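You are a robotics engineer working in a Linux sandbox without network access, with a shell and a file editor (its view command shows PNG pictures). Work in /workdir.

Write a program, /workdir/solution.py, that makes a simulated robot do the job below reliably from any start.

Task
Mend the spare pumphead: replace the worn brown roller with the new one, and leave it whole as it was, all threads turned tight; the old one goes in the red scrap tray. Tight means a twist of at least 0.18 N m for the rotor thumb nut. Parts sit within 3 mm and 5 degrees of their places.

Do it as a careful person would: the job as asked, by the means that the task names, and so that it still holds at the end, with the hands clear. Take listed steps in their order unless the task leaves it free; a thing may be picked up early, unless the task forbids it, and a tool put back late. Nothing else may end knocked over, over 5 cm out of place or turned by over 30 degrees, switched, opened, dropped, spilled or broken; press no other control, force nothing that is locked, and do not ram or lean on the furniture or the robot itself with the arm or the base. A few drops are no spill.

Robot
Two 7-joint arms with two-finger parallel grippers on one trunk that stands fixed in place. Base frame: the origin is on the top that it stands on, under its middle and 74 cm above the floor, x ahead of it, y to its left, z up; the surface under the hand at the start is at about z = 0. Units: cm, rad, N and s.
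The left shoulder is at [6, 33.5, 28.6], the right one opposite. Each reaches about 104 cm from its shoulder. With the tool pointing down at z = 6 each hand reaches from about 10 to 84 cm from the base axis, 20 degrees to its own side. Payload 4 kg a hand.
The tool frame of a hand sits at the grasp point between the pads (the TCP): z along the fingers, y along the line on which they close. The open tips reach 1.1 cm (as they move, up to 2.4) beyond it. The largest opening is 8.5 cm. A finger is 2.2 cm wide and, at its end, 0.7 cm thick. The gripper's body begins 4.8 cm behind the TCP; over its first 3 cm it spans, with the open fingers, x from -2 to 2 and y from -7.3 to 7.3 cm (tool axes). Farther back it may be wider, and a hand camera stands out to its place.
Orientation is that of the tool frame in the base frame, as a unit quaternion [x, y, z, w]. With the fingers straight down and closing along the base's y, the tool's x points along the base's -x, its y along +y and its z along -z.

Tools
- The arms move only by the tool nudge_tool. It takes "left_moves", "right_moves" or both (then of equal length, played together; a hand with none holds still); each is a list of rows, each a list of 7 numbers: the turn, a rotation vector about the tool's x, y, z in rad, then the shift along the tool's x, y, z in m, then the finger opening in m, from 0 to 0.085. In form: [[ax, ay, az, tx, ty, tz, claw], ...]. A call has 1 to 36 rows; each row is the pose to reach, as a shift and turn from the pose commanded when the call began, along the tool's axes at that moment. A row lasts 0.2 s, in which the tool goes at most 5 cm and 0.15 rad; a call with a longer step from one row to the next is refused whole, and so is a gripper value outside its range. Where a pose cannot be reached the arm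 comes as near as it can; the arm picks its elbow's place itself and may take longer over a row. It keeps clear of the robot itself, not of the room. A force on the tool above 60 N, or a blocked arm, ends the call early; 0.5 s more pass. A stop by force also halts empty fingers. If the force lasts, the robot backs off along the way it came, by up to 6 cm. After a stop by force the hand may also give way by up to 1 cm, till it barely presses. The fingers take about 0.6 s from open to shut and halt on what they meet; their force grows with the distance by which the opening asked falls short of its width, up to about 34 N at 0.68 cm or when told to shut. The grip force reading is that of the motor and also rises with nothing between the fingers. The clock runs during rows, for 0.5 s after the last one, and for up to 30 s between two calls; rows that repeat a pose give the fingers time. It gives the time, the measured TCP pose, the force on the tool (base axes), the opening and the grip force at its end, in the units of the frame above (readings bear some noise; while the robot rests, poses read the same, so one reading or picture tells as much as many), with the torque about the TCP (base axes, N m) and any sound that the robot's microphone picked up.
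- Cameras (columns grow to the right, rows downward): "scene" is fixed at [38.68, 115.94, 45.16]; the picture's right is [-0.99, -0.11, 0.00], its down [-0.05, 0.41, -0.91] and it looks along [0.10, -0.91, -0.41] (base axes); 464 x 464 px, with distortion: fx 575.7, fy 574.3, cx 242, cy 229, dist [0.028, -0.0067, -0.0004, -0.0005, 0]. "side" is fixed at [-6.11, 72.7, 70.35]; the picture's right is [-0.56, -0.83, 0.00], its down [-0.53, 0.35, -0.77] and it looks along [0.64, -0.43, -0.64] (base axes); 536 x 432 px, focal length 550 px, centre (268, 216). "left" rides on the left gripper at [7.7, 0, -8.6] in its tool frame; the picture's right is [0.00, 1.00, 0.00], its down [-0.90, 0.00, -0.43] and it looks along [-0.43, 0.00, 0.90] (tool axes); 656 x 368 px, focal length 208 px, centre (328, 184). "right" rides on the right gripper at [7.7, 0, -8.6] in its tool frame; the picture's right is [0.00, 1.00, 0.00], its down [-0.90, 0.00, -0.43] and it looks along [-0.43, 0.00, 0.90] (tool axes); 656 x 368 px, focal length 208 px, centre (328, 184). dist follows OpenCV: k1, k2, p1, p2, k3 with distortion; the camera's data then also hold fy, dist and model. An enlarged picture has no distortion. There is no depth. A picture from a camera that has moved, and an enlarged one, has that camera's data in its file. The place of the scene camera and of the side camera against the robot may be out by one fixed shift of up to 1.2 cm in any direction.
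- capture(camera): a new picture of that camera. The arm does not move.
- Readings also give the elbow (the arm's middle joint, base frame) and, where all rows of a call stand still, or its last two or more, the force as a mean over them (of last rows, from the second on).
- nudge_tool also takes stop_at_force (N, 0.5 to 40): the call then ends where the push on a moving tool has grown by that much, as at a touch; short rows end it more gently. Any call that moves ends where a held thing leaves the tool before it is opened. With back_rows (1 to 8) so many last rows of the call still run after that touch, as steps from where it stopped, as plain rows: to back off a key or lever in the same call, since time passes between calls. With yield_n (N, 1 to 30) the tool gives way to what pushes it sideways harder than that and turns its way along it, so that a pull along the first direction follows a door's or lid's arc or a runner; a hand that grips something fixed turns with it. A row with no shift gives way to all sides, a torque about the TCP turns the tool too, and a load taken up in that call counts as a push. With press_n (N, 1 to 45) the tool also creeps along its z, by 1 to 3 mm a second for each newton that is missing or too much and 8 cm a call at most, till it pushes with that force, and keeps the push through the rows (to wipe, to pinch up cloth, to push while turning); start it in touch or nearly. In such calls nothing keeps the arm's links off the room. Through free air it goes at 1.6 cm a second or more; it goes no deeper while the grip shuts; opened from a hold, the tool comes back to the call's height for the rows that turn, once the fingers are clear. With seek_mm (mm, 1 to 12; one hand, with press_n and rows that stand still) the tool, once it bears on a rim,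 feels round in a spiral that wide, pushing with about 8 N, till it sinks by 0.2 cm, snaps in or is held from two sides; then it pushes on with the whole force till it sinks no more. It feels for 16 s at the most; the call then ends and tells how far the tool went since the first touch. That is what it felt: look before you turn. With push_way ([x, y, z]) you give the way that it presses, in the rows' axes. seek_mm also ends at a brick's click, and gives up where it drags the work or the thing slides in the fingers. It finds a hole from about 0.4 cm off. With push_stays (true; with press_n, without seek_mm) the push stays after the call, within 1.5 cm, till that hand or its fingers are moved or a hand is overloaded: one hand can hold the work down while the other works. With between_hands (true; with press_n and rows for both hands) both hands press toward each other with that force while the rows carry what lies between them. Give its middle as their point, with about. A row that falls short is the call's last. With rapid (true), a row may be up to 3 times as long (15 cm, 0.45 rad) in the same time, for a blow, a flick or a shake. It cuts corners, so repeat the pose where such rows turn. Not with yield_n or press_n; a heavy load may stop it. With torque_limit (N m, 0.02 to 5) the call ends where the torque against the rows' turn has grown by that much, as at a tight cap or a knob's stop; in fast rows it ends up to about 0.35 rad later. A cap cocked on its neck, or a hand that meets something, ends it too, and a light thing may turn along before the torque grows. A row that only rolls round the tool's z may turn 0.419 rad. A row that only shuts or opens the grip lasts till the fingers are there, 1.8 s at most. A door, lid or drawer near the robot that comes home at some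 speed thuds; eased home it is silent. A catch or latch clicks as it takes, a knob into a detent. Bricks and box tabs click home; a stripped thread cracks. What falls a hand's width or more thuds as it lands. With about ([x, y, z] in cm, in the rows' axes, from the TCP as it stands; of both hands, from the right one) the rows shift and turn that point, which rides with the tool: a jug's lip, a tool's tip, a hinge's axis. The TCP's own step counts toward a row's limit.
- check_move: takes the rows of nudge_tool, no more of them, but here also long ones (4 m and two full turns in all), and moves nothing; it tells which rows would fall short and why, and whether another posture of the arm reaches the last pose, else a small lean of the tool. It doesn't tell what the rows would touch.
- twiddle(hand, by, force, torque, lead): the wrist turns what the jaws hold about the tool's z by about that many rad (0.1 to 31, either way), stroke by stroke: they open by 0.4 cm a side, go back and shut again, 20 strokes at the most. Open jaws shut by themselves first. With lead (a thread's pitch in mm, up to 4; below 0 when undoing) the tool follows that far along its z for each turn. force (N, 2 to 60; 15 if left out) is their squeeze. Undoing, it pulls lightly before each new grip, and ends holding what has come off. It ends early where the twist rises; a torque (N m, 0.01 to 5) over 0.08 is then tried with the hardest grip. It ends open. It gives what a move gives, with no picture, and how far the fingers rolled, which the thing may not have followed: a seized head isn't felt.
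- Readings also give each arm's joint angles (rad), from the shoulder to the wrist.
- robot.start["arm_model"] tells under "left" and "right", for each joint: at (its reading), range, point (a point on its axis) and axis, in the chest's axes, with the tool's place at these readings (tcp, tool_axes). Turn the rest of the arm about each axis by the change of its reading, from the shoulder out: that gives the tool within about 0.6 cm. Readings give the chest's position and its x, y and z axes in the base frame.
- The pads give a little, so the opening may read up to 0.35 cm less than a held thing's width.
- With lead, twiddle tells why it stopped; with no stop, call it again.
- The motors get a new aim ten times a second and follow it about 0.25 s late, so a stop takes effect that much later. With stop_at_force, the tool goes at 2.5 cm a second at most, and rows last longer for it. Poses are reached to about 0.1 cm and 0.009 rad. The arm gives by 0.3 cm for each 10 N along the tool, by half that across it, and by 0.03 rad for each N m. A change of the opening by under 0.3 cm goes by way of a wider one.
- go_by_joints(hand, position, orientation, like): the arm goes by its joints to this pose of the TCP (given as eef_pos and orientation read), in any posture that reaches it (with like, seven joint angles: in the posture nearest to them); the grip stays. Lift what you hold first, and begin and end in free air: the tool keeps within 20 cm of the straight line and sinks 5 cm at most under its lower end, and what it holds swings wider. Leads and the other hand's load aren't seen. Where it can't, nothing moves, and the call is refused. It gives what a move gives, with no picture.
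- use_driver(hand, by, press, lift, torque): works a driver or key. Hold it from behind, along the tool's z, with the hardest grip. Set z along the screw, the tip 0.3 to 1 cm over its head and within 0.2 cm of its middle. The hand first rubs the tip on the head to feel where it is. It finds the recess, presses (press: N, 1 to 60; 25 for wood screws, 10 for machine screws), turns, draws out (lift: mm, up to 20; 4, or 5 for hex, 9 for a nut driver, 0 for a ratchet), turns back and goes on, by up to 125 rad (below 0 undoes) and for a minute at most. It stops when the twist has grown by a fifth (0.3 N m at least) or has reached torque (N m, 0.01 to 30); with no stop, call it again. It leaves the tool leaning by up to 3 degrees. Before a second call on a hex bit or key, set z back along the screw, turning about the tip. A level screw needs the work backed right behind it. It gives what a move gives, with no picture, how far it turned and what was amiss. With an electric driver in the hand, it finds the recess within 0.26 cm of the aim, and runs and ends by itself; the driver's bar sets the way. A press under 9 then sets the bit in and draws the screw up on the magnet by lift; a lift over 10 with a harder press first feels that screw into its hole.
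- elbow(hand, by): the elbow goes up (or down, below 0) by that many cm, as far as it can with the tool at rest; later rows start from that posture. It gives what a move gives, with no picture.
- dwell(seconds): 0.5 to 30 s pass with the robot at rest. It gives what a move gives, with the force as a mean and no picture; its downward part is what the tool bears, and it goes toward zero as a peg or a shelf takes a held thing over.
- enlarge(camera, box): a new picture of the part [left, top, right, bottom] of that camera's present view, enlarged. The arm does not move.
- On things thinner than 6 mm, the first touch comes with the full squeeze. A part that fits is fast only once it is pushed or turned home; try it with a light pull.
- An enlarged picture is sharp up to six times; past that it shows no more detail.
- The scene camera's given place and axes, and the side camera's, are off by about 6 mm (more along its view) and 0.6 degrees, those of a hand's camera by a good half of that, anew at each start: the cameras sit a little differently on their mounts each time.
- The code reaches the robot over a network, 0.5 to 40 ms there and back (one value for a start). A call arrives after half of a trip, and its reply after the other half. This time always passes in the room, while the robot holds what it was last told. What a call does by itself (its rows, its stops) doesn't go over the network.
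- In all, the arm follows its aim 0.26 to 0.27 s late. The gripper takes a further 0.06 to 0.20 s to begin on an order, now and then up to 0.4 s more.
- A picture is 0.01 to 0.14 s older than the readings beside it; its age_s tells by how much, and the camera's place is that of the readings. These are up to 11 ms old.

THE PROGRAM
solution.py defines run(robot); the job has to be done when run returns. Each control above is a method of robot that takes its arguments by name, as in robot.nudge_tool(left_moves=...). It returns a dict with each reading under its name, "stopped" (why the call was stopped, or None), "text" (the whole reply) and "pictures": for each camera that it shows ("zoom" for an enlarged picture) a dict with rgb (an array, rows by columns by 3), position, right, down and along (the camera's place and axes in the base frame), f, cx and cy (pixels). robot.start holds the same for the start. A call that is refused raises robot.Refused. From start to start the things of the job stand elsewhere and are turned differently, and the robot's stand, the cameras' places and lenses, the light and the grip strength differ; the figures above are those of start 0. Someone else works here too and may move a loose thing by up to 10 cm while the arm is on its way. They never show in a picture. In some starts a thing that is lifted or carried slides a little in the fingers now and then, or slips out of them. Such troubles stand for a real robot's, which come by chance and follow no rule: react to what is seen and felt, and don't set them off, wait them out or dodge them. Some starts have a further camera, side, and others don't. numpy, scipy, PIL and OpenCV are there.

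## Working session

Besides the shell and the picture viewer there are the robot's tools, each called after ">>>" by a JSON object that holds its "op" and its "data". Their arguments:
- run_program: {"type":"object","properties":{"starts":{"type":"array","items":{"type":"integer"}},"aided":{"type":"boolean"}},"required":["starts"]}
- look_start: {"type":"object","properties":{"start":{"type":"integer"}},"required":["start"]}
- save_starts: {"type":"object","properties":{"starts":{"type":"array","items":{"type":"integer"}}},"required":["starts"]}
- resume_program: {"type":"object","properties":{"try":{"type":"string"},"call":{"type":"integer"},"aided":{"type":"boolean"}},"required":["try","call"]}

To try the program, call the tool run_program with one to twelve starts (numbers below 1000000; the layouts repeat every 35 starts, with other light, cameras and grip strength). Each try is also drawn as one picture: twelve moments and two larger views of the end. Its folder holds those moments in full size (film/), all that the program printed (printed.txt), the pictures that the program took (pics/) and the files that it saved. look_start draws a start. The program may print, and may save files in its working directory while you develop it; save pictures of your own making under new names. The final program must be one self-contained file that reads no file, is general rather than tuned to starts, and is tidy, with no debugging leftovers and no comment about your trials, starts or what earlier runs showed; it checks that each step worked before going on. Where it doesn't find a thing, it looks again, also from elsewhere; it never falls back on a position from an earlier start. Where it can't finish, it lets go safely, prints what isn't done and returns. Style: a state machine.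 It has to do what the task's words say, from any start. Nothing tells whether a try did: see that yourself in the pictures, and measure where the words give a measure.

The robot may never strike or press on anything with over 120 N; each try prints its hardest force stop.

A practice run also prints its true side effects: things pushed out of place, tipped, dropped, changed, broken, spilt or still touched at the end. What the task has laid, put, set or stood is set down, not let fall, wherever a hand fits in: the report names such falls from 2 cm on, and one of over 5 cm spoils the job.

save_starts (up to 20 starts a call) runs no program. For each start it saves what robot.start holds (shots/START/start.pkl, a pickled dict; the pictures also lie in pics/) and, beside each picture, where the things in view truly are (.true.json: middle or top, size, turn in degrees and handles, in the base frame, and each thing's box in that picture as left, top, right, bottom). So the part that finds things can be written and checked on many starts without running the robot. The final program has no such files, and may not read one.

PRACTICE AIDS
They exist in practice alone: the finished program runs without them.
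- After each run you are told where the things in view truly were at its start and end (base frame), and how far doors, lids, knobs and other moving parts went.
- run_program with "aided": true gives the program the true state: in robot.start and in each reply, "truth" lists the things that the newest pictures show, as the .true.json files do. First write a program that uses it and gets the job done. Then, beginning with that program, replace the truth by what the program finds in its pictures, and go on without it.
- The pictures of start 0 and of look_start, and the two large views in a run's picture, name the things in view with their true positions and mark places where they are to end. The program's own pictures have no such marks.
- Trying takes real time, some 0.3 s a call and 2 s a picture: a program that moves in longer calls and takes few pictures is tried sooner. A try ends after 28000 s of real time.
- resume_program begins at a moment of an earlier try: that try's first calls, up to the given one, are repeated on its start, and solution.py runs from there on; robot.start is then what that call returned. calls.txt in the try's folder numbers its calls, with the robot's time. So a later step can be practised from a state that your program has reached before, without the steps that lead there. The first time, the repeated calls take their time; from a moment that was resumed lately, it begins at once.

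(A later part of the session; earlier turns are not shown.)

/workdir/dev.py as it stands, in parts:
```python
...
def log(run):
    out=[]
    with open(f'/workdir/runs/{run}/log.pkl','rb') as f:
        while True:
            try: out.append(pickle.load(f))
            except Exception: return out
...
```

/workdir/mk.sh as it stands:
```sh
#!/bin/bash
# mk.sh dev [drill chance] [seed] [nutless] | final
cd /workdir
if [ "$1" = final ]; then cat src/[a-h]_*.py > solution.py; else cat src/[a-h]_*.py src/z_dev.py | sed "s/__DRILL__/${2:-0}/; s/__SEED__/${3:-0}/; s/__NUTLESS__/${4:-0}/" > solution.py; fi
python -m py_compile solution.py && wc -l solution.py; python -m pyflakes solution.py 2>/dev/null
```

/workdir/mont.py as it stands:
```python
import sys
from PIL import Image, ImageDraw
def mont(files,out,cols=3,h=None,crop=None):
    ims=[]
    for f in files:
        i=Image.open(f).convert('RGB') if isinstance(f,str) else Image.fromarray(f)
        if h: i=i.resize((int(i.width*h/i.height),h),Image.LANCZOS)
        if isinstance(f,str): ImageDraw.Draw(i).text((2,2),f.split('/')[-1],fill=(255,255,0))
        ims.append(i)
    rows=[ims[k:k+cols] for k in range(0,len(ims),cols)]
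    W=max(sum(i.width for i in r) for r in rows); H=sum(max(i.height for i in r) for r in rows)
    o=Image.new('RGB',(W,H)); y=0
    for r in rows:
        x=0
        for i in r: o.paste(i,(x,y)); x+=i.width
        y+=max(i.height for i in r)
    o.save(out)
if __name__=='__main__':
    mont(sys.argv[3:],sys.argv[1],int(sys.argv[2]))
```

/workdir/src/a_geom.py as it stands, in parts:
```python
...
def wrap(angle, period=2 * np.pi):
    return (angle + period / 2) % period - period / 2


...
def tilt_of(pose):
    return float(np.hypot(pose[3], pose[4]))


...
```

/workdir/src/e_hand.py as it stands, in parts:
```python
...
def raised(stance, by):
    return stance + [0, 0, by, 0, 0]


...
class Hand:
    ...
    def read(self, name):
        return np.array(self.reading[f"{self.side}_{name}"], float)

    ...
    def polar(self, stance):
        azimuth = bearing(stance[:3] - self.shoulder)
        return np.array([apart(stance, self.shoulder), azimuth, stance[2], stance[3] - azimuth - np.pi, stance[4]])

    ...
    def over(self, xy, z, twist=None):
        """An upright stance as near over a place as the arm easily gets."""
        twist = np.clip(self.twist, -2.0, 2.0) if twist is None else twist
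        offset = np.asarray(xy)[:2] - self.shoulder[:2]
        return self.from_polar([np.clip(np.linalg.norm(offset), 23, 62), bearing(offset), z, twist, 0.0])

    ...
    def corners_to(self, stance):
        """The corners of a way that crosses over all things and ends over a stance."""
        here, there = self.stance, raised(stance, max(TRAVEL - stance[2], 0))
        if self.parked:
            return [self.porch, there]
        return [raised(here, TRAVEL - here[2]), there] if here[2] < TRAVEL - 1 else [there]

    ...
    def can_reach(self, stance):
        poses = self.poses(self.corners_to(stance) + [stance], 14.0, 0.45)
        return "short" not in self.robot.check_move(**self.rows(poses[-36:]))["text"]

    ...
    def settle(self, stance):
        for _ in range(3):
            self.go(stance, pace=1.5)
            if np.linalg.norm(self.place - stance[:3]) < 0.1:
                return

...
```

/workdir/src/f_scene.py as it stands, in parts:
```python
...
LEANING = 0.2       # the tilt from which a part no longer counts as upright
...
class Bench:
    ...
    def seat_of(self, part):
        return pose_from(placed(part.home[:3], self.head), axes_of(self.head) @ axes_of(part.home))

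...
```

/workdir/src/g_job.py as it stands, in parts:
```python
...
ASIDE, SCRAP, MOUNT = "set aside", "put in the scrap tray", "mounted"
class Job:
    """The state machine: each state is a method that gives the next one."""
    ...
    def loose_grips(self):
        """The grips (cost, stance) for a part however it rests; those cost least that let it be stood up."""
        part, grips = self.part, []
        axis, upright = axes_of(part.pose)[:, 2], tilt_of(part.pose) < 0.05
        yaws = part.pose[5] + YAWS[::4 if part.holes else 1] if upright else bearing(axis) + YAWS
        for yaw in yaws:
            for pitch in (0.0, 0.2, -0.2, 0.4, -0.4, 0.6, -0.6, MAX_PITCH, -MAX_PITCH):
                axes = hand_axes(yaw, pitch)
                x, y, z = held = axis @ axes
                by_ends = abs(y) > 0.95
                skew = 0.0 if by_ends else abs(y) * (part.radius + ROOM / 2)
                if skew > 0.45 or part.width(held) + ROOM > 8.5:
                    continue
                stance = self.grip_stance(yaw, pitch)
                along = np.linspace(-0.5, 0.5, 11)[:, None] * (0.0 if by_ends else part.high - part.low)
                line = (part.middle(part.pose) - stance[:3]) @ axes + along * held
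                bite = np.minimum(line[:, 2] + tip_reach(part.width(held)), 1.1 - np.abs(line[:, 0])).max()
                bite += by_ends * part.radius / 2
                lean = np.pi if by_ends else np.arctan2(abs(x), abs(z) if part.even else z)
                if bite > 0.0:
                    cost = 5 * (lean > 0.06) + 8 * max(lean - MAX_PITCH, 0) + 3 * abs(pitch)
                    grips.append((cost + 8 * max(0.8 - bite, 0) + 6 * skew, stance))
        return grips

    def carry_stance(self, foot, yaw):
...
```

```bash
cd /workdir && python - <<'E'
import re
p='src/e_hand.py'; s=open(p).read()
old='''        poses = self.poses(self.corners_to(stance) + [stance], 14.0, 0.45)
'''
new='''        corners = self.corners_to(stance)
        poses = self.poses((corners if self.parked else corners[-1:]) + [stance], 14.0, 0.45)
'''
assert old in s
open(p,'w').write(s.replace(old,new))
E
grep -n "disc" runs/024_start103/notes.txt | cut -c1-200; grep -n -A3 "== bring disc" runs/024_start103/notes.txt | cut -c1-200; grep -n "choose" runs/024_start103/notes.txt | cut -c1-200
```

```text
66: 110  327.7 == reach_mounted disc right
68: 114  330.3    judge disc [ 39.51 -10.37   6.09   0.     0.     0.11] 0.95
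70: 122  339.9 == lift disc right
71: 123  342.3 == set_aside disc right
74: 129  352.4 == inspect disc right
75: 130  352.4    judge disc [ 35.03 -23.55   0.03   0.     0.     1.16] 0.98
76: 130  352.4    judge disc [ 35.55 -24.47   2.78  -1.47  -0.44   1.72] 0.19
77: 130  352.4 == found disc right [ 35.03 -23.55   0.3 ] tilt 0.00 true [34.9, -23.5, 0.3] tilt 0
109: 173  412.9 == reach_loose disc right
111: 176  415.9    judge disc [ 35.03 -23.66   0.01   0.     0.     1.16] 0.95
112: 178  418.3    judge disc [ 35.04 -23.65   0.03   0.     0.     1.16] 0.97
113: 181  422.8 == lift disc right
114: 182  423.9 == bring disc right
117: 186  426.5    judge disc [ 0.21  0.08 -2.09  0.   -0.   -1.05] 0.95
118: 186  426.5    judge disc [ 0.18  0.08 -2.05  0.   -0.   -1.05] 0.94
119: 186  426.5    judge disc [ 0.18  0.08 -2.05  0.   -0.   -1.05] 0.94
120: 186  426.5    judge disc [ 0.2   0.08 -2.07  0.   -0.01 -1.05] 0.95
122: 189  429.7 == push_home disc right
125: 194  441.4    judge disc [ 39.54 -10.39   6.14   0.     0.     0.11] 0.95
114: 182  423.9 == bring disc right
115- 183  423.9    choose right [ 39.55 -10.42   8.11   3.26   0.  ] polar [40.44 -0.48] of 3
116- 185  426.5    head [-0.01 -0.11  0.    0.    0.    0.  ]
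117- 186  426.5    judge disc [ 0.21  0.08 -2.09  0.   -0.   -1.05] 0.95
27:  54   72.8    choose right [ 39.44 -10.43  12.7    3.78   0.  ] polar [40.35  0.04] of 24
31:  62   81.6    choose right [30.53  3.03  9.97  4.04  0.  ] polar [43.59 -0.08] of 24
39:  72   94.1    choose right [ 39.44 -10.43  10.5    3.78   0.  ] polar [40.35  0.04] of 24
46:  86  291.1    choose right [25.51 -7.05  2.9   4.98 -0.01] polar [32.47  0.91] of 24
57:  97  308.3    choose right [ 39.44 -10.43   9.25   4.56   0.  ] polar [40.35  0.83] of 24
60: 104  317.5    choose right [ 54.49 -15.03   2.72   4.3   -0.  ] polar [51.71  0.8 ] of 24
69: 115  330.3    choose right [ 39.44 -10.43   8.     4.3    0.  ] polar [40.35  0.57] of 6
72: 124  342.3    choose right [ 35.03 -23.55   2.22   5.35  -0.  ] polar [30.53  1.89] of 24
81: 136  357.0    choose right [ 41.53 -10.19   7.     3.25   0.  ] polar [42.22 -0.46] of 2
84: 143  370.7    choose right [ 46.94 -28.79   3.62   2.73  -0.  ] polar [41.16 -0.51] of 24
93: 152  381.2    choose right [18.05 -4.52  3.5   3.93  0.  ] polar [30.93 -0.39] of 402
98: 163  395.1    choose right [ 41.52 -10.19   7.03   3.25  -0.  ] polar [42.21 -0.46] of 2
110: 174  412.9    choose right [ 35.03 -23.55   2.1    2.2    0.  ] polar [30.53 -1.25] of 58
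115: 183  423.9    choose right [ 39.55 -10.42   8.11   3.26   0.  ] polar [40.44 -0.48] of 3
128: 195  441.4    choose right [ 54.75 -15.04   2.65   3.     0.  ] polar [51.96 -0.5 ] of 412
133: 204  451.8    choose right [ 39.51 -10.42   9.23   3.26   0.  ] polar [40.4  -0.48] of 24
146: 216  470.5    choose right [25.62 -7.06  2.7   3.66  0.  ] polar [32.52 -0.4 ] of 356
151: 226  481.2    choose right [ 39.46 -10.44  10.42   5.74  -0.  ] polar [40.35  2.  ] of 3
169: 250  663.7    choose right [30.69  2.86  9.7   2.73  0.  ] polar [43.54 -1.37] of 432
174: 260  673.9    choose right [ 39.49 -10.47  12.71   2.47  -0.  ] polar [40.37 -1.26] of 24
```

```bash
cd /workdir && ls runs/024_start103 | head -20; python - <<'E'
from dev import *
import os
for d in sorted(glob.glob('/workdir/runs/02[34]_*')+glob.glob('/workdir/runs/01[67]_*')):
    run=os.path.basename(d)
    try: L=log(run)
    except Exception as e: print(run,'nolog'); continue
    first={};last={}
    for n,kw,r in L:
        for t in r.get('truth') or []:
            if 'centre' in t:
                first.setdefault(t['name'],t); last[t['name']]=t
    k=[k for k in first['rotor disc'] if 'turn' in k or 'yaw' in k]
    out=[]
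    for name in ('rotor disc','brass collar','clear rotor cover'):
        out.append(round((last[name][k[0]]-first[name][k[0]]+180)%360-180))
    print(run,out)
E
```

```text
calls.txt
film
film.png
log.pkl
notes.txt
pics
printed.txt
solution.py
016_start25 [0, 0, 0]
016_start26 [0, 0, 0]
016_start27 [0, 0, -2]
016_start28 [0, 0, 1]
016_start29 [0, 0, 0]
016_start30 [120, 0, 0]
016_start31 [0, -14, 0]
016_start32 [0, 0, 0]
016_start33 [119, -1, 0]
016_start34 [0, 10, 0]
016_start6 [-1, -1, -5]
016_start9 [0, 0, 0]
017_start35 [0, 0, 1]
017_start36 [1, 1, 1]
017_start37 [0, 0, 0]
017_start38 [0, 0, 0]
017_start40 [0, 1, 5]
017_start42 [0, -3, -3]
017_start43 [0, -1, 0]
017_start45 [0, -11, 0]
017_start46 [0, 1, 0]
017_start47 [-1, 0, 0]
017_start48 [0, 0, 0]
017_start58 [0, 1, 0]
023_start87 [0, -1, -3]
023_start88 [0, 0, 0]
023_start89 [0, 0, 0]
023_start90 [0, 0, 0]
023_start91 [0, 0, -1]
023_start92 [0, 7, 0]
023_start93 [-30, -30, 2]
023_start94 [0, 0, 0]
023_start95 [0, 0, 0]
023_start96 [0, -1, 0]
023_start97 [0, 1, -1]
023_start98 [-1, 0, 0]
024_start100 [0, 67, 0]
024_start101 [0, 0, 0]
024_start102 [0, 0, 1]
024_start103 [120, -1, 0]
024_start104 [0, 1, 0]
024_start105 [0, 0, 0]
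024_start106 [0, 0, 0]
024_start55 [0, 0, 0]
024_start87 [0, 0, -2]
024_start93 [1, 0, 0]
024_start98 [0, 8, 0]
024_start99 [0, 0, 1]
```

```bash
cd /workdir && python - <<'E'
p='src/g_job.py'; s=open(p).read()
old='''                    grips.append((cost + 8 * max(0.8 - bite, 0) + 6 * skew, stance))
        return grips
'''
new='''                    grips.append((cost + 8 * max(0.8 - bite, 0) + 6 * skew + self.mount_strain(yaw), stance))
        return grips

    def mount_strain(self, yaw):
        """A cost for a grip with this yaw, if the wrist could hardly put the part back turned as it was."""
        bench, part = self.bench, self.part
        if self.goal != MOUNT or part in (bench.new, bench.nut) or tilt_of(part.pose) > LEANING:
            return 0.0
        seat = bench.seat_of(part)
        twist = self.main.polar(np.array([*seat[:3], yaw + seat[5] - part.pose[5], 0.0]))[3]
        return 3 * max(abs(wrap(twist)) - 1.9, 0)
'''
assert old in s
open(p,'w').write(s.replace(old,new))
E
./mk.sh dev && awk 'length > 120' src/[a-h]*.py
```

```text
1765 solution.py
```

>>> {"op": "run_program", "data": {"starts": [103,100,30,33,107,108,109,110,111,112,113,114], "aided": true}}

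```text
start 103: the program ran to its end; ended at 699 s after 271 calls; force stops 0; side effects: none; picture: runs/025_start103/film.png
truly, at the start (base frame, cm): spare pumphead middle [39.3, -10.3, 4.2], turned 97.0 degrees; new roller middle [17.8, -4.5, 1.2], turned 44.0 degrees; white roller middle [38.1, -8.7, 4.7], turned 97.0 degrees; white roller middle [38.5, -12.3, 4.7], turned 97.0 degrees; rotor disc middle [39.3, -10.3, 6.3], turned 97.0 degrees; brass collar middle [39.3, -10.3, 7.2], turned 97.0 degrees; rotor thumb nut middle [39.3, -10.3, 8.6], turned 97.0 degrees; clear rotor cover middle [39.3, -10.3, 7.6], turned 97.0 degrees; worn brown roller middle [41.4, -10.1, 4.7], turned 97.0 degrees; red scrap tray top [47.1, -28.6, 0.4], turned 154.0 degrees; red scrap tray middle [47.1, -28.6, 1.4], turned 154.0 degrees
truly, at the end (base frame, cm): spare pumphead middle [39.4, -10.3, 4.2], turned 97.0 degrees; new roller middle [41.5, -10.1, 4.7], turned 5.0 degrees; white roller middle [38.5, -12.3, 4.7], turned 97.0 degrees; rotor disc middle [39.4, -10.3, 6.3], turned 96.0 degrees; brass collar middle [39.4, -10.3, 7.2], turned 97.0 degrees; rotor thumb nut middle [39.4, -10.3, 8.6], turned -88.0 degrees; clear rotor cover middle [39.4, -10.3, 7.6], turned 97.0 degrees; worn brown roller middle [46.8, -28.7, 1.6], turned 67.0 degrees; red scrap tray top [47.1, -28.6, 0.4], turned 154.0 degrees
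cover: set aside
thumb nut: set aside
collar: set aside
disc: set aside
worn roller: put in the scrap tray
new roller: mounted
disc: mounted
collar: mounted
thumb nut: mounted
cover: mounted
The pumphead is mended.
real 1058 cpu 25

start 100: the program ran to its end; ended at 690 s after 268 calls; force stops 0; side effects: none; picture: runs/025_start100/film.png
truly, at the start (base frame, cm): spare pumphead middle [38.2, -9.5, 4.2], turned 78.0 degrees; new roller middle [11.8, -3.4, 1.2], turned 48.0 degrees; white roller middle [37.6, -7.5, 4.7], turned 78.0 degrees; white roller middle [36.8, -11.1, 4.7], turned 78.0 degrees; rotor disc middle [38.2, -9.5, 6.3], turned 78.0 degrees; brass collar middle [38.2, -9.5, 7.2], turned 78.0 degrees; rotor thumb nut middle [38.2, -9.5, 8.6], turned 78.0 degrees; clear rotor cover middle [38.2, -9.5, 7.6], turned 78.0 degrees; worn brown roller middle [40.2, -10.0, 4.7], turned 78.0 degrees; red scrap tray top [46.4, -32.1, 0.4], turned 133.0 degrees; red scrap tray middle [46.4, -32.1, 1.4], turned 133.0 degrees
truly, at the end (base frame, cm): spare pumphead middle [38.2, -9.5, 4.2], turned 77.0 degrees; new roller middle [40.2, -10.0, 4.7], turned 4.0 degrees; white roller middle [37.5, -7.6, 4.7], turned 77.0 degrees; white roller middle [36.7, -11.1, 4.7], turned 77.0 degrees; rotor disc middle [38.2, -9.5, 6.3], turned 78.0 degrees; brass collar middle [38.1, -9.6, 7.2], turned 78.0 degrees; rotor thumb nut middle [38.2, -9.5, 8.6], turned -132.0 degrees; clear rotor cover middle [38.2, -9.5, 7.6], turned 80.0 degrees; worn brown roller middle [46.1, -32.3, 1.6], turned 48.0 degrees; red scrap tray top [46.4, -32.1, 0.4], turned 133.0 degrees
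cover: set aside
thumb nut: set aside
collar: set aside
disc: set aside
worn roller: put in the scrap tray
new roller: mounted
disc: mounted
collar: mounted
thumb nut: mounted
cover: mounted
The pumphead is mended.
real 1143 cpu 24

start 30: the program ran to its end; ended at 734 s after 288 calls; force stops 0; side effects: none; picture: runs/025_start30/film.png
truly, at the start (base frame, cm): spare pumphead middle [38.2, -9.5, 4.2], turned 78.0 degrees; new roller middle [11.8, -3.4, 1.2], turned 48.0 degrees; white roller middle [37.6, -7.5, 4.7], turned 78.0 degrees; white roller middle [36.8, -11.1, 4.7], turned 78.0 degrees; rotor disc middle [38.2, -9.5, 6.3], turned 78.0 degrees; brass collar middle [38.2, -9.5, 7.2], turned 78.0 degrees; rotor thumb nut middle [38.2, -9.5, 8.6], turned 78.0 degrees; clear rotor cover middle [38.2, -9.5, 7.6], turned 78.0 degrees; worn brown roller middle [40.2, -10.0, 4.7], turned 78.0 degrees; red scrap tray top [46.4, -32.1, 0.4], turned 133.0 degrees; red scrap tray middle [46.4, -32.1, 1.4], turned 133.0 degrees
truly, at the end (base frame, cm): spare pumphead middle [38.2, -9.6, 4.2], turned 78.0 degrees; new roller middle [40.2, -10.0, 4.7], turned 4.0 degrees; white roller middle [37.5, -7.5, 4.7], turned 78.0 degrees; white roller middle [36.7, -11.1, 4.7], turned 78.0 degrees; rotor disc middle [38.1, -9.6, 6.3], turned -42.0 degrees; brass collar middle [38.1, -9.6, 7.2], turned 78.0 degrees; rotor thumb nut middle [38.2, -9.6, 8.6], turned -115.0 degrees; clear rotor cover middle [38.2, -9.6, 7.6], turned 78.0 degrees; worn brown roller middle [46.2, -32.2, 1.6], turned 48.0 degrees; red scrap tray top [46.4, -32.1, 0.4], turned 133.0 degrees
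cover: set aside
thumb nut: set aside
collar: set aside
set_aside: the right hand did not get to its place (stopped in row 8 (right hand): the held thing left the tool; the commanded pose is now the measured one)
disc: set aside
worn roller: put in the scrap tray
new roller: mounted
disc: mounted
collar: mounted
thumb nut: mounted
cover: mounted
The pumphead is mended.
real 1192 cpu 100

start 33: the program ran to its end; ended at 665 s after 248 calls; force stops 0; side effects: none; picture: runs/025_start33/film.png
truly, at the start (base frame, cm): spare pumphead middle [39.3, -10.3, 4.2], turned 97.0 degrees; new roller middle [17.8, -4.5, 1.2], turned 44.0 degrees; white roller middle [38.1, -8.7, 4.7], turned 97.0 degrees; white roller middle [38.5, -12.3, 4.7], turned 97.0 degrees; rotor disc middle [39.3, -10.3, 6.3], turned 97.0 degrees; brass collar middle [39.3, -10.3, 7.2], turned 97.0 degrees; rotor thumb nut middle [39.3, -10.3, 8.6], turned 97.0 degrees; clear rotor cover middle [39.3, -10.3, 7.6], turned 97.0 degrees; worn brown roller middle [41.4, -10.1, 4.7], turned 97.0 degrees; red scrap tray top [47.1, -28.6, 0.4], turned 154.0 degrees; red scrap tray middle [47.1, -28.6, 1.4], turned 154.0 degrees
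truly, at the end (base frame, cm): spare pumphead middle [39.3, -10.5, 4.2], turned 96.0 degrees; new roller middle [41.4, -10.2, 4.7], turned -9.0 degrees; white roller middle [38.1, -8.8, 4.7], turned 96.0 degrees; white roller middle [38.5, -12.4, 4.7], turned 96.0 degrees; rotor disc middle [39.4, -10.4, 6.3], turned 96.0 degrees; brass collar middle [39.3, -10.5, 7.2], turned 96.0 degrees; rotor thumb nut middle [39.3, -10.5, 8.6], turned 121.0 degrees; clear rotor cover middle [39.3, -10.5, 7.6], turned 97.0 degrees; worn brown roller middle [46.8, -28.9, 1.6], turned 65.0 degrees; red scrap tray top [47.1, -28.6, 0.4], turned 154.0 degrees
cover: set aside
thumb nut: set aside
collar: set aside
disc: set aside
worn roller: put in the scrap tray
new roller: mounted
disc: mounted
collar: mounted
thumb nut: mounted
cover: mounted
The pumphead is mended.
real 1071 cpu 24

start 107: the program ran to its end; ended at 698 s after 288 calls; force stops 0; side effects: none; picture: runs/025_start107/film.png
truly, at the start (base frame, cm): spare pumphead middle [37.4, 32.3, 4.2], turned -157.0 degrees; new roller middle [14.8, 17.1, 1.6], turned -74.0 degrees; white roller middle [36.1, 30.7, 4.7], turned -157.0 degrees; white roller middle [39.5, 32.1, 4.7], turned -157.0 degrees; rotor disc middle [37.4, 32.3, 6.3], turned -157.0 degrees; brass collar middle [37.4, 32.3, 7.2], turned -157.0 degrees; rotor thumb nut middle [37.4, 32.3, 8.6], turned -157.0 degrees; clear rotor cover middle [37.4, 32.3, 7.6], turned -157.0 degrees; worn brown roller middle [36.6, 34.3, 4.7], turned -157.0 degrees; red scrap tray top [53.8, 51.7, 0.4], turned -141.0 degrees; red scrap tray middle [53.8, 51.7, 1.4], turned -141.0 degrees; green spares tray middle [16.6, 18.1, 0.6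], turned -103.0 degrees
truly, at the end (base frame, cm): spare pumphead middle [37.4, 32.3, 4.2], turned -157.0 degrees; new roller middle [36.5, 34.2, 4.7], turned 68.0 degrees; white roller middle [36.1, 30.6, 4.7], turned -157.0 degrees; white roller middle [39.5, 32.0, 4.7], turned -157.0 degrees; rotor disc middle [37.3, 32.3, 6.3], turned -157.0 degrees; brass collar middle [37.4, 32.3, 7.2], turned -157.0 degrees; rotor thumb nut middle [37.4, 32.3, 8.6], turned 108.0 degrees; clear rotor cover middle [37.4, 32.3, 7.6], turned -157.0 degrees; worn brown roller middle [53.5, 51.7, 1.6], turned -142.0 degrees; red scrap tray top [53.8, 51.7, 0.4], turned -141.0 degrees
cover: set aside
thumb nut: set aside
collar: set aside
set_aside: the disc is not in the fingers
disc: set aside
worn roller: put in the scrap tray
new roller: mounted
bring: the left hand did not get to its place (stopped in row 8 (left hand): the held thing left the tool; the commanded pose is now the measured one)
disc: mounted
collar: mounted
thumb nut: mounted
cover: mounted
The pumphead is mended.
real 1113 cpu 29

start 108: the program ran to its end; ended at 647 s after 238 calls; force stops 0; side effects: none; picture: runs/025_start108/film.png
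truly, at the start (base frame, cm): spare pumphead middle [49.0, -34.7, 4.2], turned -174.0 degrees; new roller middle [33.8, -26.4, 1.2], turned 78.0 degrees; white roller middle [47.3, -36.0, 4.7], turned -174.0 degrees; white roller middle [50.9, -35.6, 4.7], turned -174.0 degrees; rotor disc middle [49.0, -34.7, 6.3], turned -174.0 degrees; brass collar middle [49.0, -34.7, 7.2], turned -174.0 degrees; rotor thumb nut middle [49.0, -34.7, 8.6], turned -174.0 degrees; clear rotor cover middle [49.0, -34.7, 7.6], turned -174.0 degrees; worn brown roller middle [48.8, -32.7, 4.7], turned -174.0 degrees; red scrap tray top [61.6, -52.2, 0.4], turned 104.0 degrees; red scrap tray middle [61.6, -52.2, 1.4], turned 104.0 degrees; green spares tray middle [35.1, -12.1, 0.6], turned 126.0 degrees
truly, at the end (base frame, cm): spare pumphead middle [48.9, -34.7, 4.2], turned -174.0 degrees; new roller middle [48.7, -32.7, 4.7], turned 53.0 degrees; white roller middle [47.2, -36.0, 4.7], turned -174.0 degrees; white roller middle [50.9, -35.6, 4.7], turned -174.0 degrees; rotor disc middle [48.9, -34.7, 6.3], turned -174.0 degrees; brass collar middle [49.0, -34.7, 7.2], turned -174.0 degrees; rotor thumb nut middle [48.9, -34.7, 8.6], turned -166.0 degrees; clear rotor cover middle [48.9, -34.7, 7.6], turned -174.0 degrees; worn brown roller middle [61.2, -52.0, 1.6], turned 171.0 degrees; red scrap tray top [61.6, -52.2, 0.4], turned 104.0 degrees
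cover: set aside
thumb nut: set aside
collar: set aside
disc: set aside
worn roller: put in the scrap tray
new roller: mounted
disc: mounted
collar: mounted
thumb nut: mounted
cover: mounted
The pumphead is mended.
real 1045 cpu 22

start 109: the program ran to its end; ended at 697 s after 270 calls; force stops 0; side effects: none; picture: runs/025_start109/film.png
truly, at the start (base frame, cm): spare pumphead middle [40.1, -40.2, 4.2], turned 70.0 degrees; new roller middle [42.2, -3.2, 1.2], turned -8.0 degrees; white roller middle [39.8, -38.2, 4.7], turned 70.0 degrees; white roller middle [38.6, -41.6, 4.7], turned 70.0 degrees; rotor disc middle [40.1, -40.2, 6.3], turned 70.0 degrees; brass collar middle [40.1, -40.2, 7.2], turned 70.0 degrees; rotor thumb nut middle [40.1, -40.2, 8.6], turned 70.0 degrees; clear rotor cover middle [40.1, -40.2, 7.6], turned 70.0 degrees; worn brown roller middle [42.1, -40.9, 4.7], turned 70.0 degrees; red scrap tray top [65.3, -47.8, 0.4], turned 156.0 degrees; red scrap tray middle [65.3, -47.8, 1.4], turned 156.0 degrees; green spares tray middle [28.6, -17.7, 0.6], turned 108.0 degrees
truly, at the end (base frame, cm): spare pumphead middle [40.1, -40.2, 4.2], turned 70.0 degrees; new roller middle [42.0, -41.0, 4.7], turned -70.0 degrees; white roller middle [39.7, -38.2, 4.7], turned 70.0 degrees; rotor disc middle [40.0, -40.3, 6.3], turned 70.0 degrees; brass collar middle [40.1, -40.2, 7.2], turned 70.0 degrees; rotor thumb nut middle [40.1, -40.2, 8.6], turned 55.0 degrees; clear rotor cover middle [40.1, -40.2, 7.6], turned 70.0 degrees; worn brown roller middle [65.0, -47.9, 1.6], turned 70.0 degrees; red scrap tray top [65.3, -47.8, 0.4], turned 156.0 degrees
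cover: set aside
thumb nut: set aside
collar: set aside
disc: set aside
worn roller: put in the scrap tray
new roller: mounted
disc: mounted
collar: mounted
thumb nut: mounted
cover: mounted
The pumphead is mended.
real 1079 cpu 22

start 110: the program ran to its end; ended at 673 s after 253 calls; force stops 0; side effects: none; picture: runs/025_start110/film.png
truly, at the start (base frame, cm): spare pumphead middle [45.3, -29.3, 4.2], turned 164.0 degrees; new roller middle [40.9, -6.0, 1.2], turned -17.0 degrees; white roller middle [43.3, -29.8, 4.7], turned 164.0 degrees; white roller middle [46.8, -30.8, 4.7], turned 164.0 degrees; rotor disc middle [45.3, -29.3, 6.3], turned 164.0 degrees; brass collar middle [45.3, -29.3, 7.2], turned 164.0 degrees; rotor thumb nut middle [45.3, -29.3, 8.6], turned 164.0 degrees; clear rotor cover middle [45.3, -29.3, 7.6], turned 164.0 degrees; worn brown roller middle [45.9, -27.3, 4.7], turned 164.0 degrees; red scrap tray top [58.8, -42.7, 0.4], turned 140.0 degrees; red scrap tray middle [58.8, -42.7, 1.4], turned 140.0 degrees; green spares tray middle [25.4, -10.2, 0.6], turned 135.0 degrees
truly, at the end (base frame, cm): spare pumphead middle [45.3, -29.3, 4.2], turned 164.0 degrees; new roller middle [45.9, -27.3, 4.7], turned -44.0 degrees; white roller middle [43.3, -29.8, 4.7], turned 164.0 degrees; white roller middle [46.8, -30.8, 4.7], turned 164.0 degrees; rotor disc middle [45.3, -29.3, 6.3], turned 164.0 degrees; brass collar middle [45.3, -29.3, 7.2], turned 164.0 degrees; rotor thumb nut middle [45.3, -29.3, 8.6], turned -142.0 degrees; clear rotor cover middle [45.3, -29.3, 7.6], turned 164.0 degrees; worn brown roller middle [58.4, -42.8, 1.6], turned 149.0 degrees; red scrap tray top [58.8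, -42.7, 0.4], turned 140.0 degrees
cover: set aside
thumb nut: set aside
collar: set aside
disc: set aside
worn roller: put in the scrap tray
new roller: mounted
disc: mounted
collar: mounted
thumb nut: mounted
cover: mounted
The pumphead is mended.
real 1098 cpu 21

start 111: the program ran to its end; ended at 737 s after 287 calls; force stops 0; side effects: none; picture: runs/025_start111/film.png
truly, at the start (base frame, cm): spare pumphead middle [45.8, 30.7, 4.2], turned -169.0 degrees; new roller middle [25.0, 22.0, 1.2], turned 79.0 degrees; white roller middle [44.2, 29.4, 4.7], turned -169.0 degrees; white roller middle [47.8, 30.0, 4.7], turned -169.0 degrees; rotor disc middle [45.8, 30.7, 6.3], turned -169.0 degrees; brass collar middle [45.8, 30.7, 7.2], turned -169.0 degrees; rotor thumb nut middle [45.8, 30.7, 8.6], turned -169.0 degrees; clear rotor cover middle [45.8, 30.7, 7.6], turned -169.0 degrees; worn brown roller middle [45.4, 32.8, 4.7], turned -169.0 degrees; red scrap tray top [51.4, 53.3, 0.4], turned -102.0 degrees; red scrap tray middle [51.4, 53.3, 1.4], turned -102.0 degrees; green spares tray middle [17.4, 14.7, 0.6], turned -128.0 degrees
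truly, at the end (base frame, cm): spare pumphead middle [45.8, 30.7, 4.2], turned -170.0 degrees; new roller middle [45.5, 32.7, 4.7], turned -75.0 degrees; white roller middle [44.2, 29.3, 4.7], turned -170.0 degrees; white roller middle [47.8, 29.9, 4.7], turned -170.0 degrees; rotor disc middle [45.8, 30.6, 6.3], turned -170.0 degrees; brass collar middle [45.8, 30.6, 7.2], turned -170.0 degrees; rotor thumb nut middle [45.8, 30.7, 8.6], turned -158.0 degrees; clear rotor cover middle [45.8, 30.7, 7.6], turned -173.0 degrees; worn brown roller middle [51.1, 53.2, 1.6], turned -139.0 degrees; red scrap tray top [51.4, 53.3, 0.4], turned -102.0 degrees
cover: set aside
thumb nut: set aside
collar: set aside
set_aside: the left hand did not get to its place (stopped in row 10 (left hand): the held thing left the tool; the commanded pose is now the measured one)
disc: set aside
worn roller: put in the scrap tray
new roller: mounted
disc: mounted
collar: mounted
thumb nut: mounted
cover: mounted
The pumphead is mended.
real 1222 cpu 104

start 112: the program ran to its end; ended at 643 s after 241 calls; force stops 0; side effects: none; picture: runs/025_start112/film.png
truly, at the start (base frame, cm): spare pumphead middle [46.4, -35.0, 4.2], turned 151.0 degrees; new roller middle [34.3, -26.8, 1.2], turned 4.0 degrees; white roller middle [44.3, -35.0, 4.7], turned 151.0 degrees; white roller middle [47.4, -36.8, 4.7], turned 151.0 degrees; rotor disc middle [46.4, -35.0, 6.3], turned 151.0 degrees; brass collar middle [46.4, -35.0, 7.2], turned 151.0 degrees; rotor thumb nut middle [46.4, -35.0, 8.6], turned 151.0 degrees; clear rotor cover middle [46.4, -35.0, 7.6], turned 151.0 degrees; worn brown roller middle [47.4, -33.2, 4.7], turned 151.0 degrees;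 red scrap tray top [59.2, -50.8, 0.4], turned 169.0 degrees; green spares tray middle [29.7, -17.6, 0.6], turned 150.0 degrees; red scrap tray middle [59.2, -50.8, 1.4], turned 169.0 degrees
truly, at the end (base frame, cm): spare pumphead middle [46.4, -35.0, 4.2], turned 151.0 degrees; new roller middle [47.4, -33.1, 4.7], turned -24.0 degrees; white roller middle [44.3, -35.0, 4.7], turned 151.0 degrees; white roller middle [47.5, -36.7, 4.7], turned 151.0 degrees; rotor disc middle [46.4, -34.9, 6.3], turned 151.0 degrees; brass collar middle [46.4, -35.0, 7.2], turned 151.0 degrees; rotor thumb nut middle [46.4, -35.0, 8.6], turned -153.0 degrees; clear rotor cover middle [46.4, -35.0, 7.6], turned 151.0 degrees; worn brown roller middle [58.8, -50.6, 1.6], turned 136.0 degrees; red scrap tray top [59.2, -50.8, 0.4], turned 169.0 degrees
cover: set aside
thumb nut: set aside
collar: set aside
disc: set aside
worn roller: put in the scrap tray
new roller: mounted
disc: mounted
collar: mounted
thumb nut: mounted
cover: mounted
The pumphead is mended.
real 1074 cpu 21

start 113: the program ran to its end; ended at 663 s after 249 calls; force stops 0; side effects: none; picture: runs/025_start113/film.png
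truly, at the start (base frame, cm): spare pumphead middle [44.2, -34.9, 4.2], turned 123.0 degrees; new roller middle [45.2, -8.9, 1.2], turned -162.0 degrees; white roller middle [42.3, -33.9, 4.7], turned 123.0 degrees; white roller middle [44.3, -37.0, 4.7], turned 123.0 degrees; rotor disc middle [44.2, -34.9, 6.3], turned 123.0 degrees; brass collar middle [44.2, -34.9, 7.2], turned 123.0 degrees; rotor thumb nut middle [44.2, -34.9, 8.6], turned 123.0 degrees; clear rotor cover middle [44.2, -34.9, 7.6], turned 123.0 degrees; worn brown roller middle [45.9, -33.7, 4.7], turned 123.0 degrees; red scrap tray top [60.5, -49.2, 0.4], turned 150.0 degrees; red scrap tray middle [60.5, -49.2, 1.4], turned 150.0 degrees; green spares tray middle [37.1, -19.2, 0.6], turned 125.0 degrees
truly, at the end (base frame, cm): spare pumphead middle [44.2, -34.9, 4.2], turned 123.0 degrees; new roller middle [46.0, -33.7, 4.7], turned 171.0 degrees; white roller middle [42.4, -33.9, 4.7], turned 123.0 degrees; white roller middle [44.3, -37.0, 4.7], turned 123.0 degrees; rotor disc middle [44.2, -34.8, 6.3], turned 123.0 degrees; brass collar middle [44.2, -34.9, 7.2], turned 123.0 degrees; rotor thumb nut middle [44.2, -34.9, 8.6], turned -152.0 degrees; clear rotor cover middle [44.2, -34.9, 7.6], turned 123.0 degrees; worn brown roller middle [60.2, -49.2, 1.6], turned 108.0 degrees; red scrap tray top [60.5, -49.2, 0.4], turned 150.0 degrees
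cover: set aside
thumb nut: set aside
collar: set aside
disc: set aside
worn roller: put in the scrap tray
new roller: mounted
disc: mounted
collar: mounted
thumb nut: mounted
cover: mounted
The pumphead is mended.
real 1011 cpu 21

start 114: the program ran to its end; ended at 674 s after 248 calls; force stops 0; side effects: none; picture: runs/025_start114/film.png
truly, at the start (base frame, cm): spare pumphead middle [32.8, -33.1, 4.2], turned 74.0 degrees; new roller middle [36.5, -17.9, 1.2], turned 85.0 degrees; white roller middle [32.3, -31.1, 4.7], turned 74.0 degrees; white roller middle [31.3, -34.6, 4.7], turned 74.0 degrees; rotor disc middle [32.8, -33.1, 6.3], turned 74.0 degrees; brass collar middle [32.8, -33.1, 7.2], turned 74.0 degrees; rotor thumb nut middle [32.8, -33.1, 8.6], turned 74.0 degrees; clear rotor cover middle [32.8, -33.1, 7.6], turned 74.0 degrees; worn brown roller middle [34.8, -33.7, 4.7], turned 74.0 degrees; red scrap tray top [51.7, -19.9, 0.4], turned -8.0 degrees; green spares tray middle [27.4, -3.6, 0.6], turned 106.0 degrees; red scrap tray middle [51.7, -19.9, 1.4], turned -8.0 degrees
truly, at the end (base frame, cm): spare pumphead middle [32.8, -33.2, 4.2], turned 74.0 degrees; new roller middle [34.8, -33.8, 4.7], turned 55.0 degrees; white roller middle [32.3, -31.1, 4.7], turned 74.0 degrees; white roller middle [31.3, -34.6, 4.7], turned 74.0 degrees; rotor disc middle [32.8, -33.2, 6.3], turned 74.0 degrees; brass collar middle [32.8, -33.1, 7.2], turned 74.0 degrees; rotor thumb nut middle [32.8, -33.2, 8.6], turned -128.0 degrees; clear rotor cover middle [32.8, -33.2, 7.6], turned 74.0 degrees; worn brown roller middle [51.4, -20.1, 1.6], turned 90.0 degrees; red scrap tray top [51.7, -19.9, 0.4], turned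 -8.0 degrees
cover: set aside
thumb nut: set aside
collar: set aside
disc: set aside
worn roller: put in the scrap tray
new roller: mounted
disc: mounted
collar: mounted
thumb nut: mounted
cover: mounted
The pumphead is mended.
real 1061 cpu 22
```

```bash
cd /workdir && mkdir -p old/v2h && cp src/*.py old/v2h/ && grep -n twiddle runs/025_start114/calls.txt | cut -c1-200; tail -32 runs/025_start114/calls.txt | cut -c1-120 | head -14
cat > solution.py <<'E'
import numpy as np
def run(robot):
    r = robot.start
    side = min(('left', 'right'), key=lambda s: r[s + '_eef_pos'][2])
    def move(a, n=3):
        return robot.nudge_tool(**{side + '_moves': [[0, 0, a * (k + 1) / n, 0, 0, 0, 0.0] for k in range(n)] + [[0, 0, a, 0, 0, 0, 0.0]] * 2})
    def show(tag, r):
        t = {x['name']: x for x in robot.capture(camera=side).get('truth', []) if 'centre' in x}
        yaw = lambda n: [v for k, v in t.get(n, {}).items() if 'turn' in k or 'yaw' in k]
        print(tag, 'Tz', r[side + '_torque'][2], 'j7', r[side + '_joint angles'][6], 'w', r[side + '_gripper_width'], 'nut', yaw('rotor thumb nut'), 'head', yaw('spare pumphead'))
    show('shut', move(0.0))
    for k in range(10):
        show('undo', move(-0.012))
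E
```

```text
57:57 138.5 s twiddle
60:60 210.9 s twiddle
63:63 265.0 s twiddle
221:221 559.1 s twiddle
224:224 641.3 s twiddle
217 487.6 s nudge_tool
218 489.5 s nudge_tool
219 490.3 s nudge_tool
220 491.0 s nudge_tool
221 559.1 s twiddle
222 564.1 s nudge_tool
223 568.6 s nudge_tool
224 641.3 s twiddle
225 643.7 s nudge_tool
226 643.7 s enlarge
227 644.3 s check_move
228 647.0 s nudge_tool
229 647.1 s enlarge
230 648.3 s nudge_tool
```

>>> {"op": "resume_program", "data": {"try": "025_start114", "call": 224, "aided": true}}

```text
start 114: the program ran to its end; ended at 541 s after 22 calls; force stops 3, the hardest at 75 N; side effects: none; picture: runs/026_start114/film.png
truly, at the start (base frame, cm): spare pumphead middle [32.8, -33.1, 4.2], turned 74.0 degrees; new roller middle [36.5, -17.9, 1.2], turned 85.0 degrees; white roller middle [32.3, -31.1, 4.7], turned 74.0 degrees; white roller middle [31.3, -34.6, 4.7], turned 74.0 degrees; rotor disc middle [32.8, -33.1, 6.3], turned 74.0 degrees; brass collar middle [32.8, -33.1, 7.2], turned 74.0 degrees; rotor thumb nut middle [32.8, -33.1, 8.6], turned 74.0 degrees; clear rotor cover middle [32.8, -33.1, 7.6], turned 74.0 degrees; worn brown roller middle [34.8, -33.7, 4.7], turned 74.0 degrees; red scrap tray top [51.7, -19.9, 0.4], turned -8.0 degrees; green spares tray middle [27.4, -3.6, 0.6], turned 106.0 degrees; red scrap tray middle [51.7, -19.9, 1.4], turned -8.0 degrees
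truly, at the end (base frame, cm): spare pumphead middle [33.6, -34.3, 4.2], turned 16.0 degrees; new roller middle [36.5, -17.9, 1.2], turned 85.0 degrees; white roller middle [35.1, -32.7, 4.7], turned 30.0 degrees; white roller middle [31.6, -33.8, 4.7], turned 16.0 degrees; rotor disc middle [23.6, -17.6, 0.3], turned 111.0 degrees; brass collar middle [43.3, -48.7, 0.6], turned 44.0 degrees; rotor thumb nut middle [32.6, -50.9, 0.9], turned -61.0 degrees; clear rotor cover middle [51.4, -39.6, 4.6], turned 59.0 degrees; worn brown roller middle [34.1, -36.2, 4.7], turned 16.0 degrees; red scrap tray top [51.7, -19.9, 0.4], turned -8.0 degrees; green spares tray middle [27.4, -3.6, 0.6], turned 106.0 degrees; red scrap tray middle [51.7, -19.9, 1.4], turned -8.0 degrees
shut Tz -0.01 j7 3.065 w 0.0 nut [-61.0] head [16.0]
undo Tz -0.01 j7 3.072 w 0.0 nut [-61.0] head [16.0]
undo Tz -0.01 j7 3.063 w 0.0 nut [-61.0] head [16.0]
undo Tz -0.04 j7 3.063 w 0.0 nut [-61.0] head [16.0]
undo Tz 0.01 j7 3.07 w 0.0 nut [-61.0] head [16.0]
undo Tz 0.0 j7 3.068 w 0.0 nut [-61.0] head [16.0]
undo Tz 0.03 j7 3.075 w 0.0 nut [-61.0] head [16.0]
undo Tz 0.0 j7 3.056 w 0.0 nut [-61.0] head [16.0]
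undo Tz -0.03 j7 3.06 w 0.0 nut [-61.0] head [16.0]
undo Tz -0.03 j7 3.063 w 0.0 nut [-61.0] head [16.0]
undo Tz 0.0 j7 3.07 w 0.0 nut [-61.0] head [16.0]
```

```bash
cd /workdir && cat src/[a-h]_*.py > solution.py && cat >> solution.py <<'E'


def run(robot):
    job = Job(robot)
    job.steps = job.steps[:-1]
    def probe():
        hand, nut = job.hand, job.bench.nut
        side = hand.side
        stance = hand.over(job.bench.head, nut.seat + nut.grip, 0.0)
        stance[:2] = job.bench.head[:2]
        hand.settle(raised(stance, 4.0)); hand.settle(stance)
        def move(a, n=2):
            return robot.nudge_tool(**{side + '_moves': [[0, 0, a * (k + 1) / n, 0, 0, 0, 0.0] for k in range(n)] + [[0, 0, a, 0, 0, 0, 0.0]] * 2})
        def show(tag, r):
            t = {x['name']: x for x in robot.capture(camera=side).get('truth', []) if 'centre' in x}
            yaw = lambda n: [v for k, v in t.get(n, {}).items() if 'turn' in k or 'yaw' in k]
            print(tag, 'Tz', r[side + '_torque'][2], 'j7', r[side + '_joint angles'][6], 'w', r[side + '_gripper_width'], 'nut', yaw('rotor thumb nut'), 'head', yaw('spare pumphead'))
        show('shut', move(0.0))
        for k in range(14):
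            show('undo', move(-0.012))
    job.finish = probe
    job.run()
E
python -m py_compile solution.py
```

```text
(no output)
```

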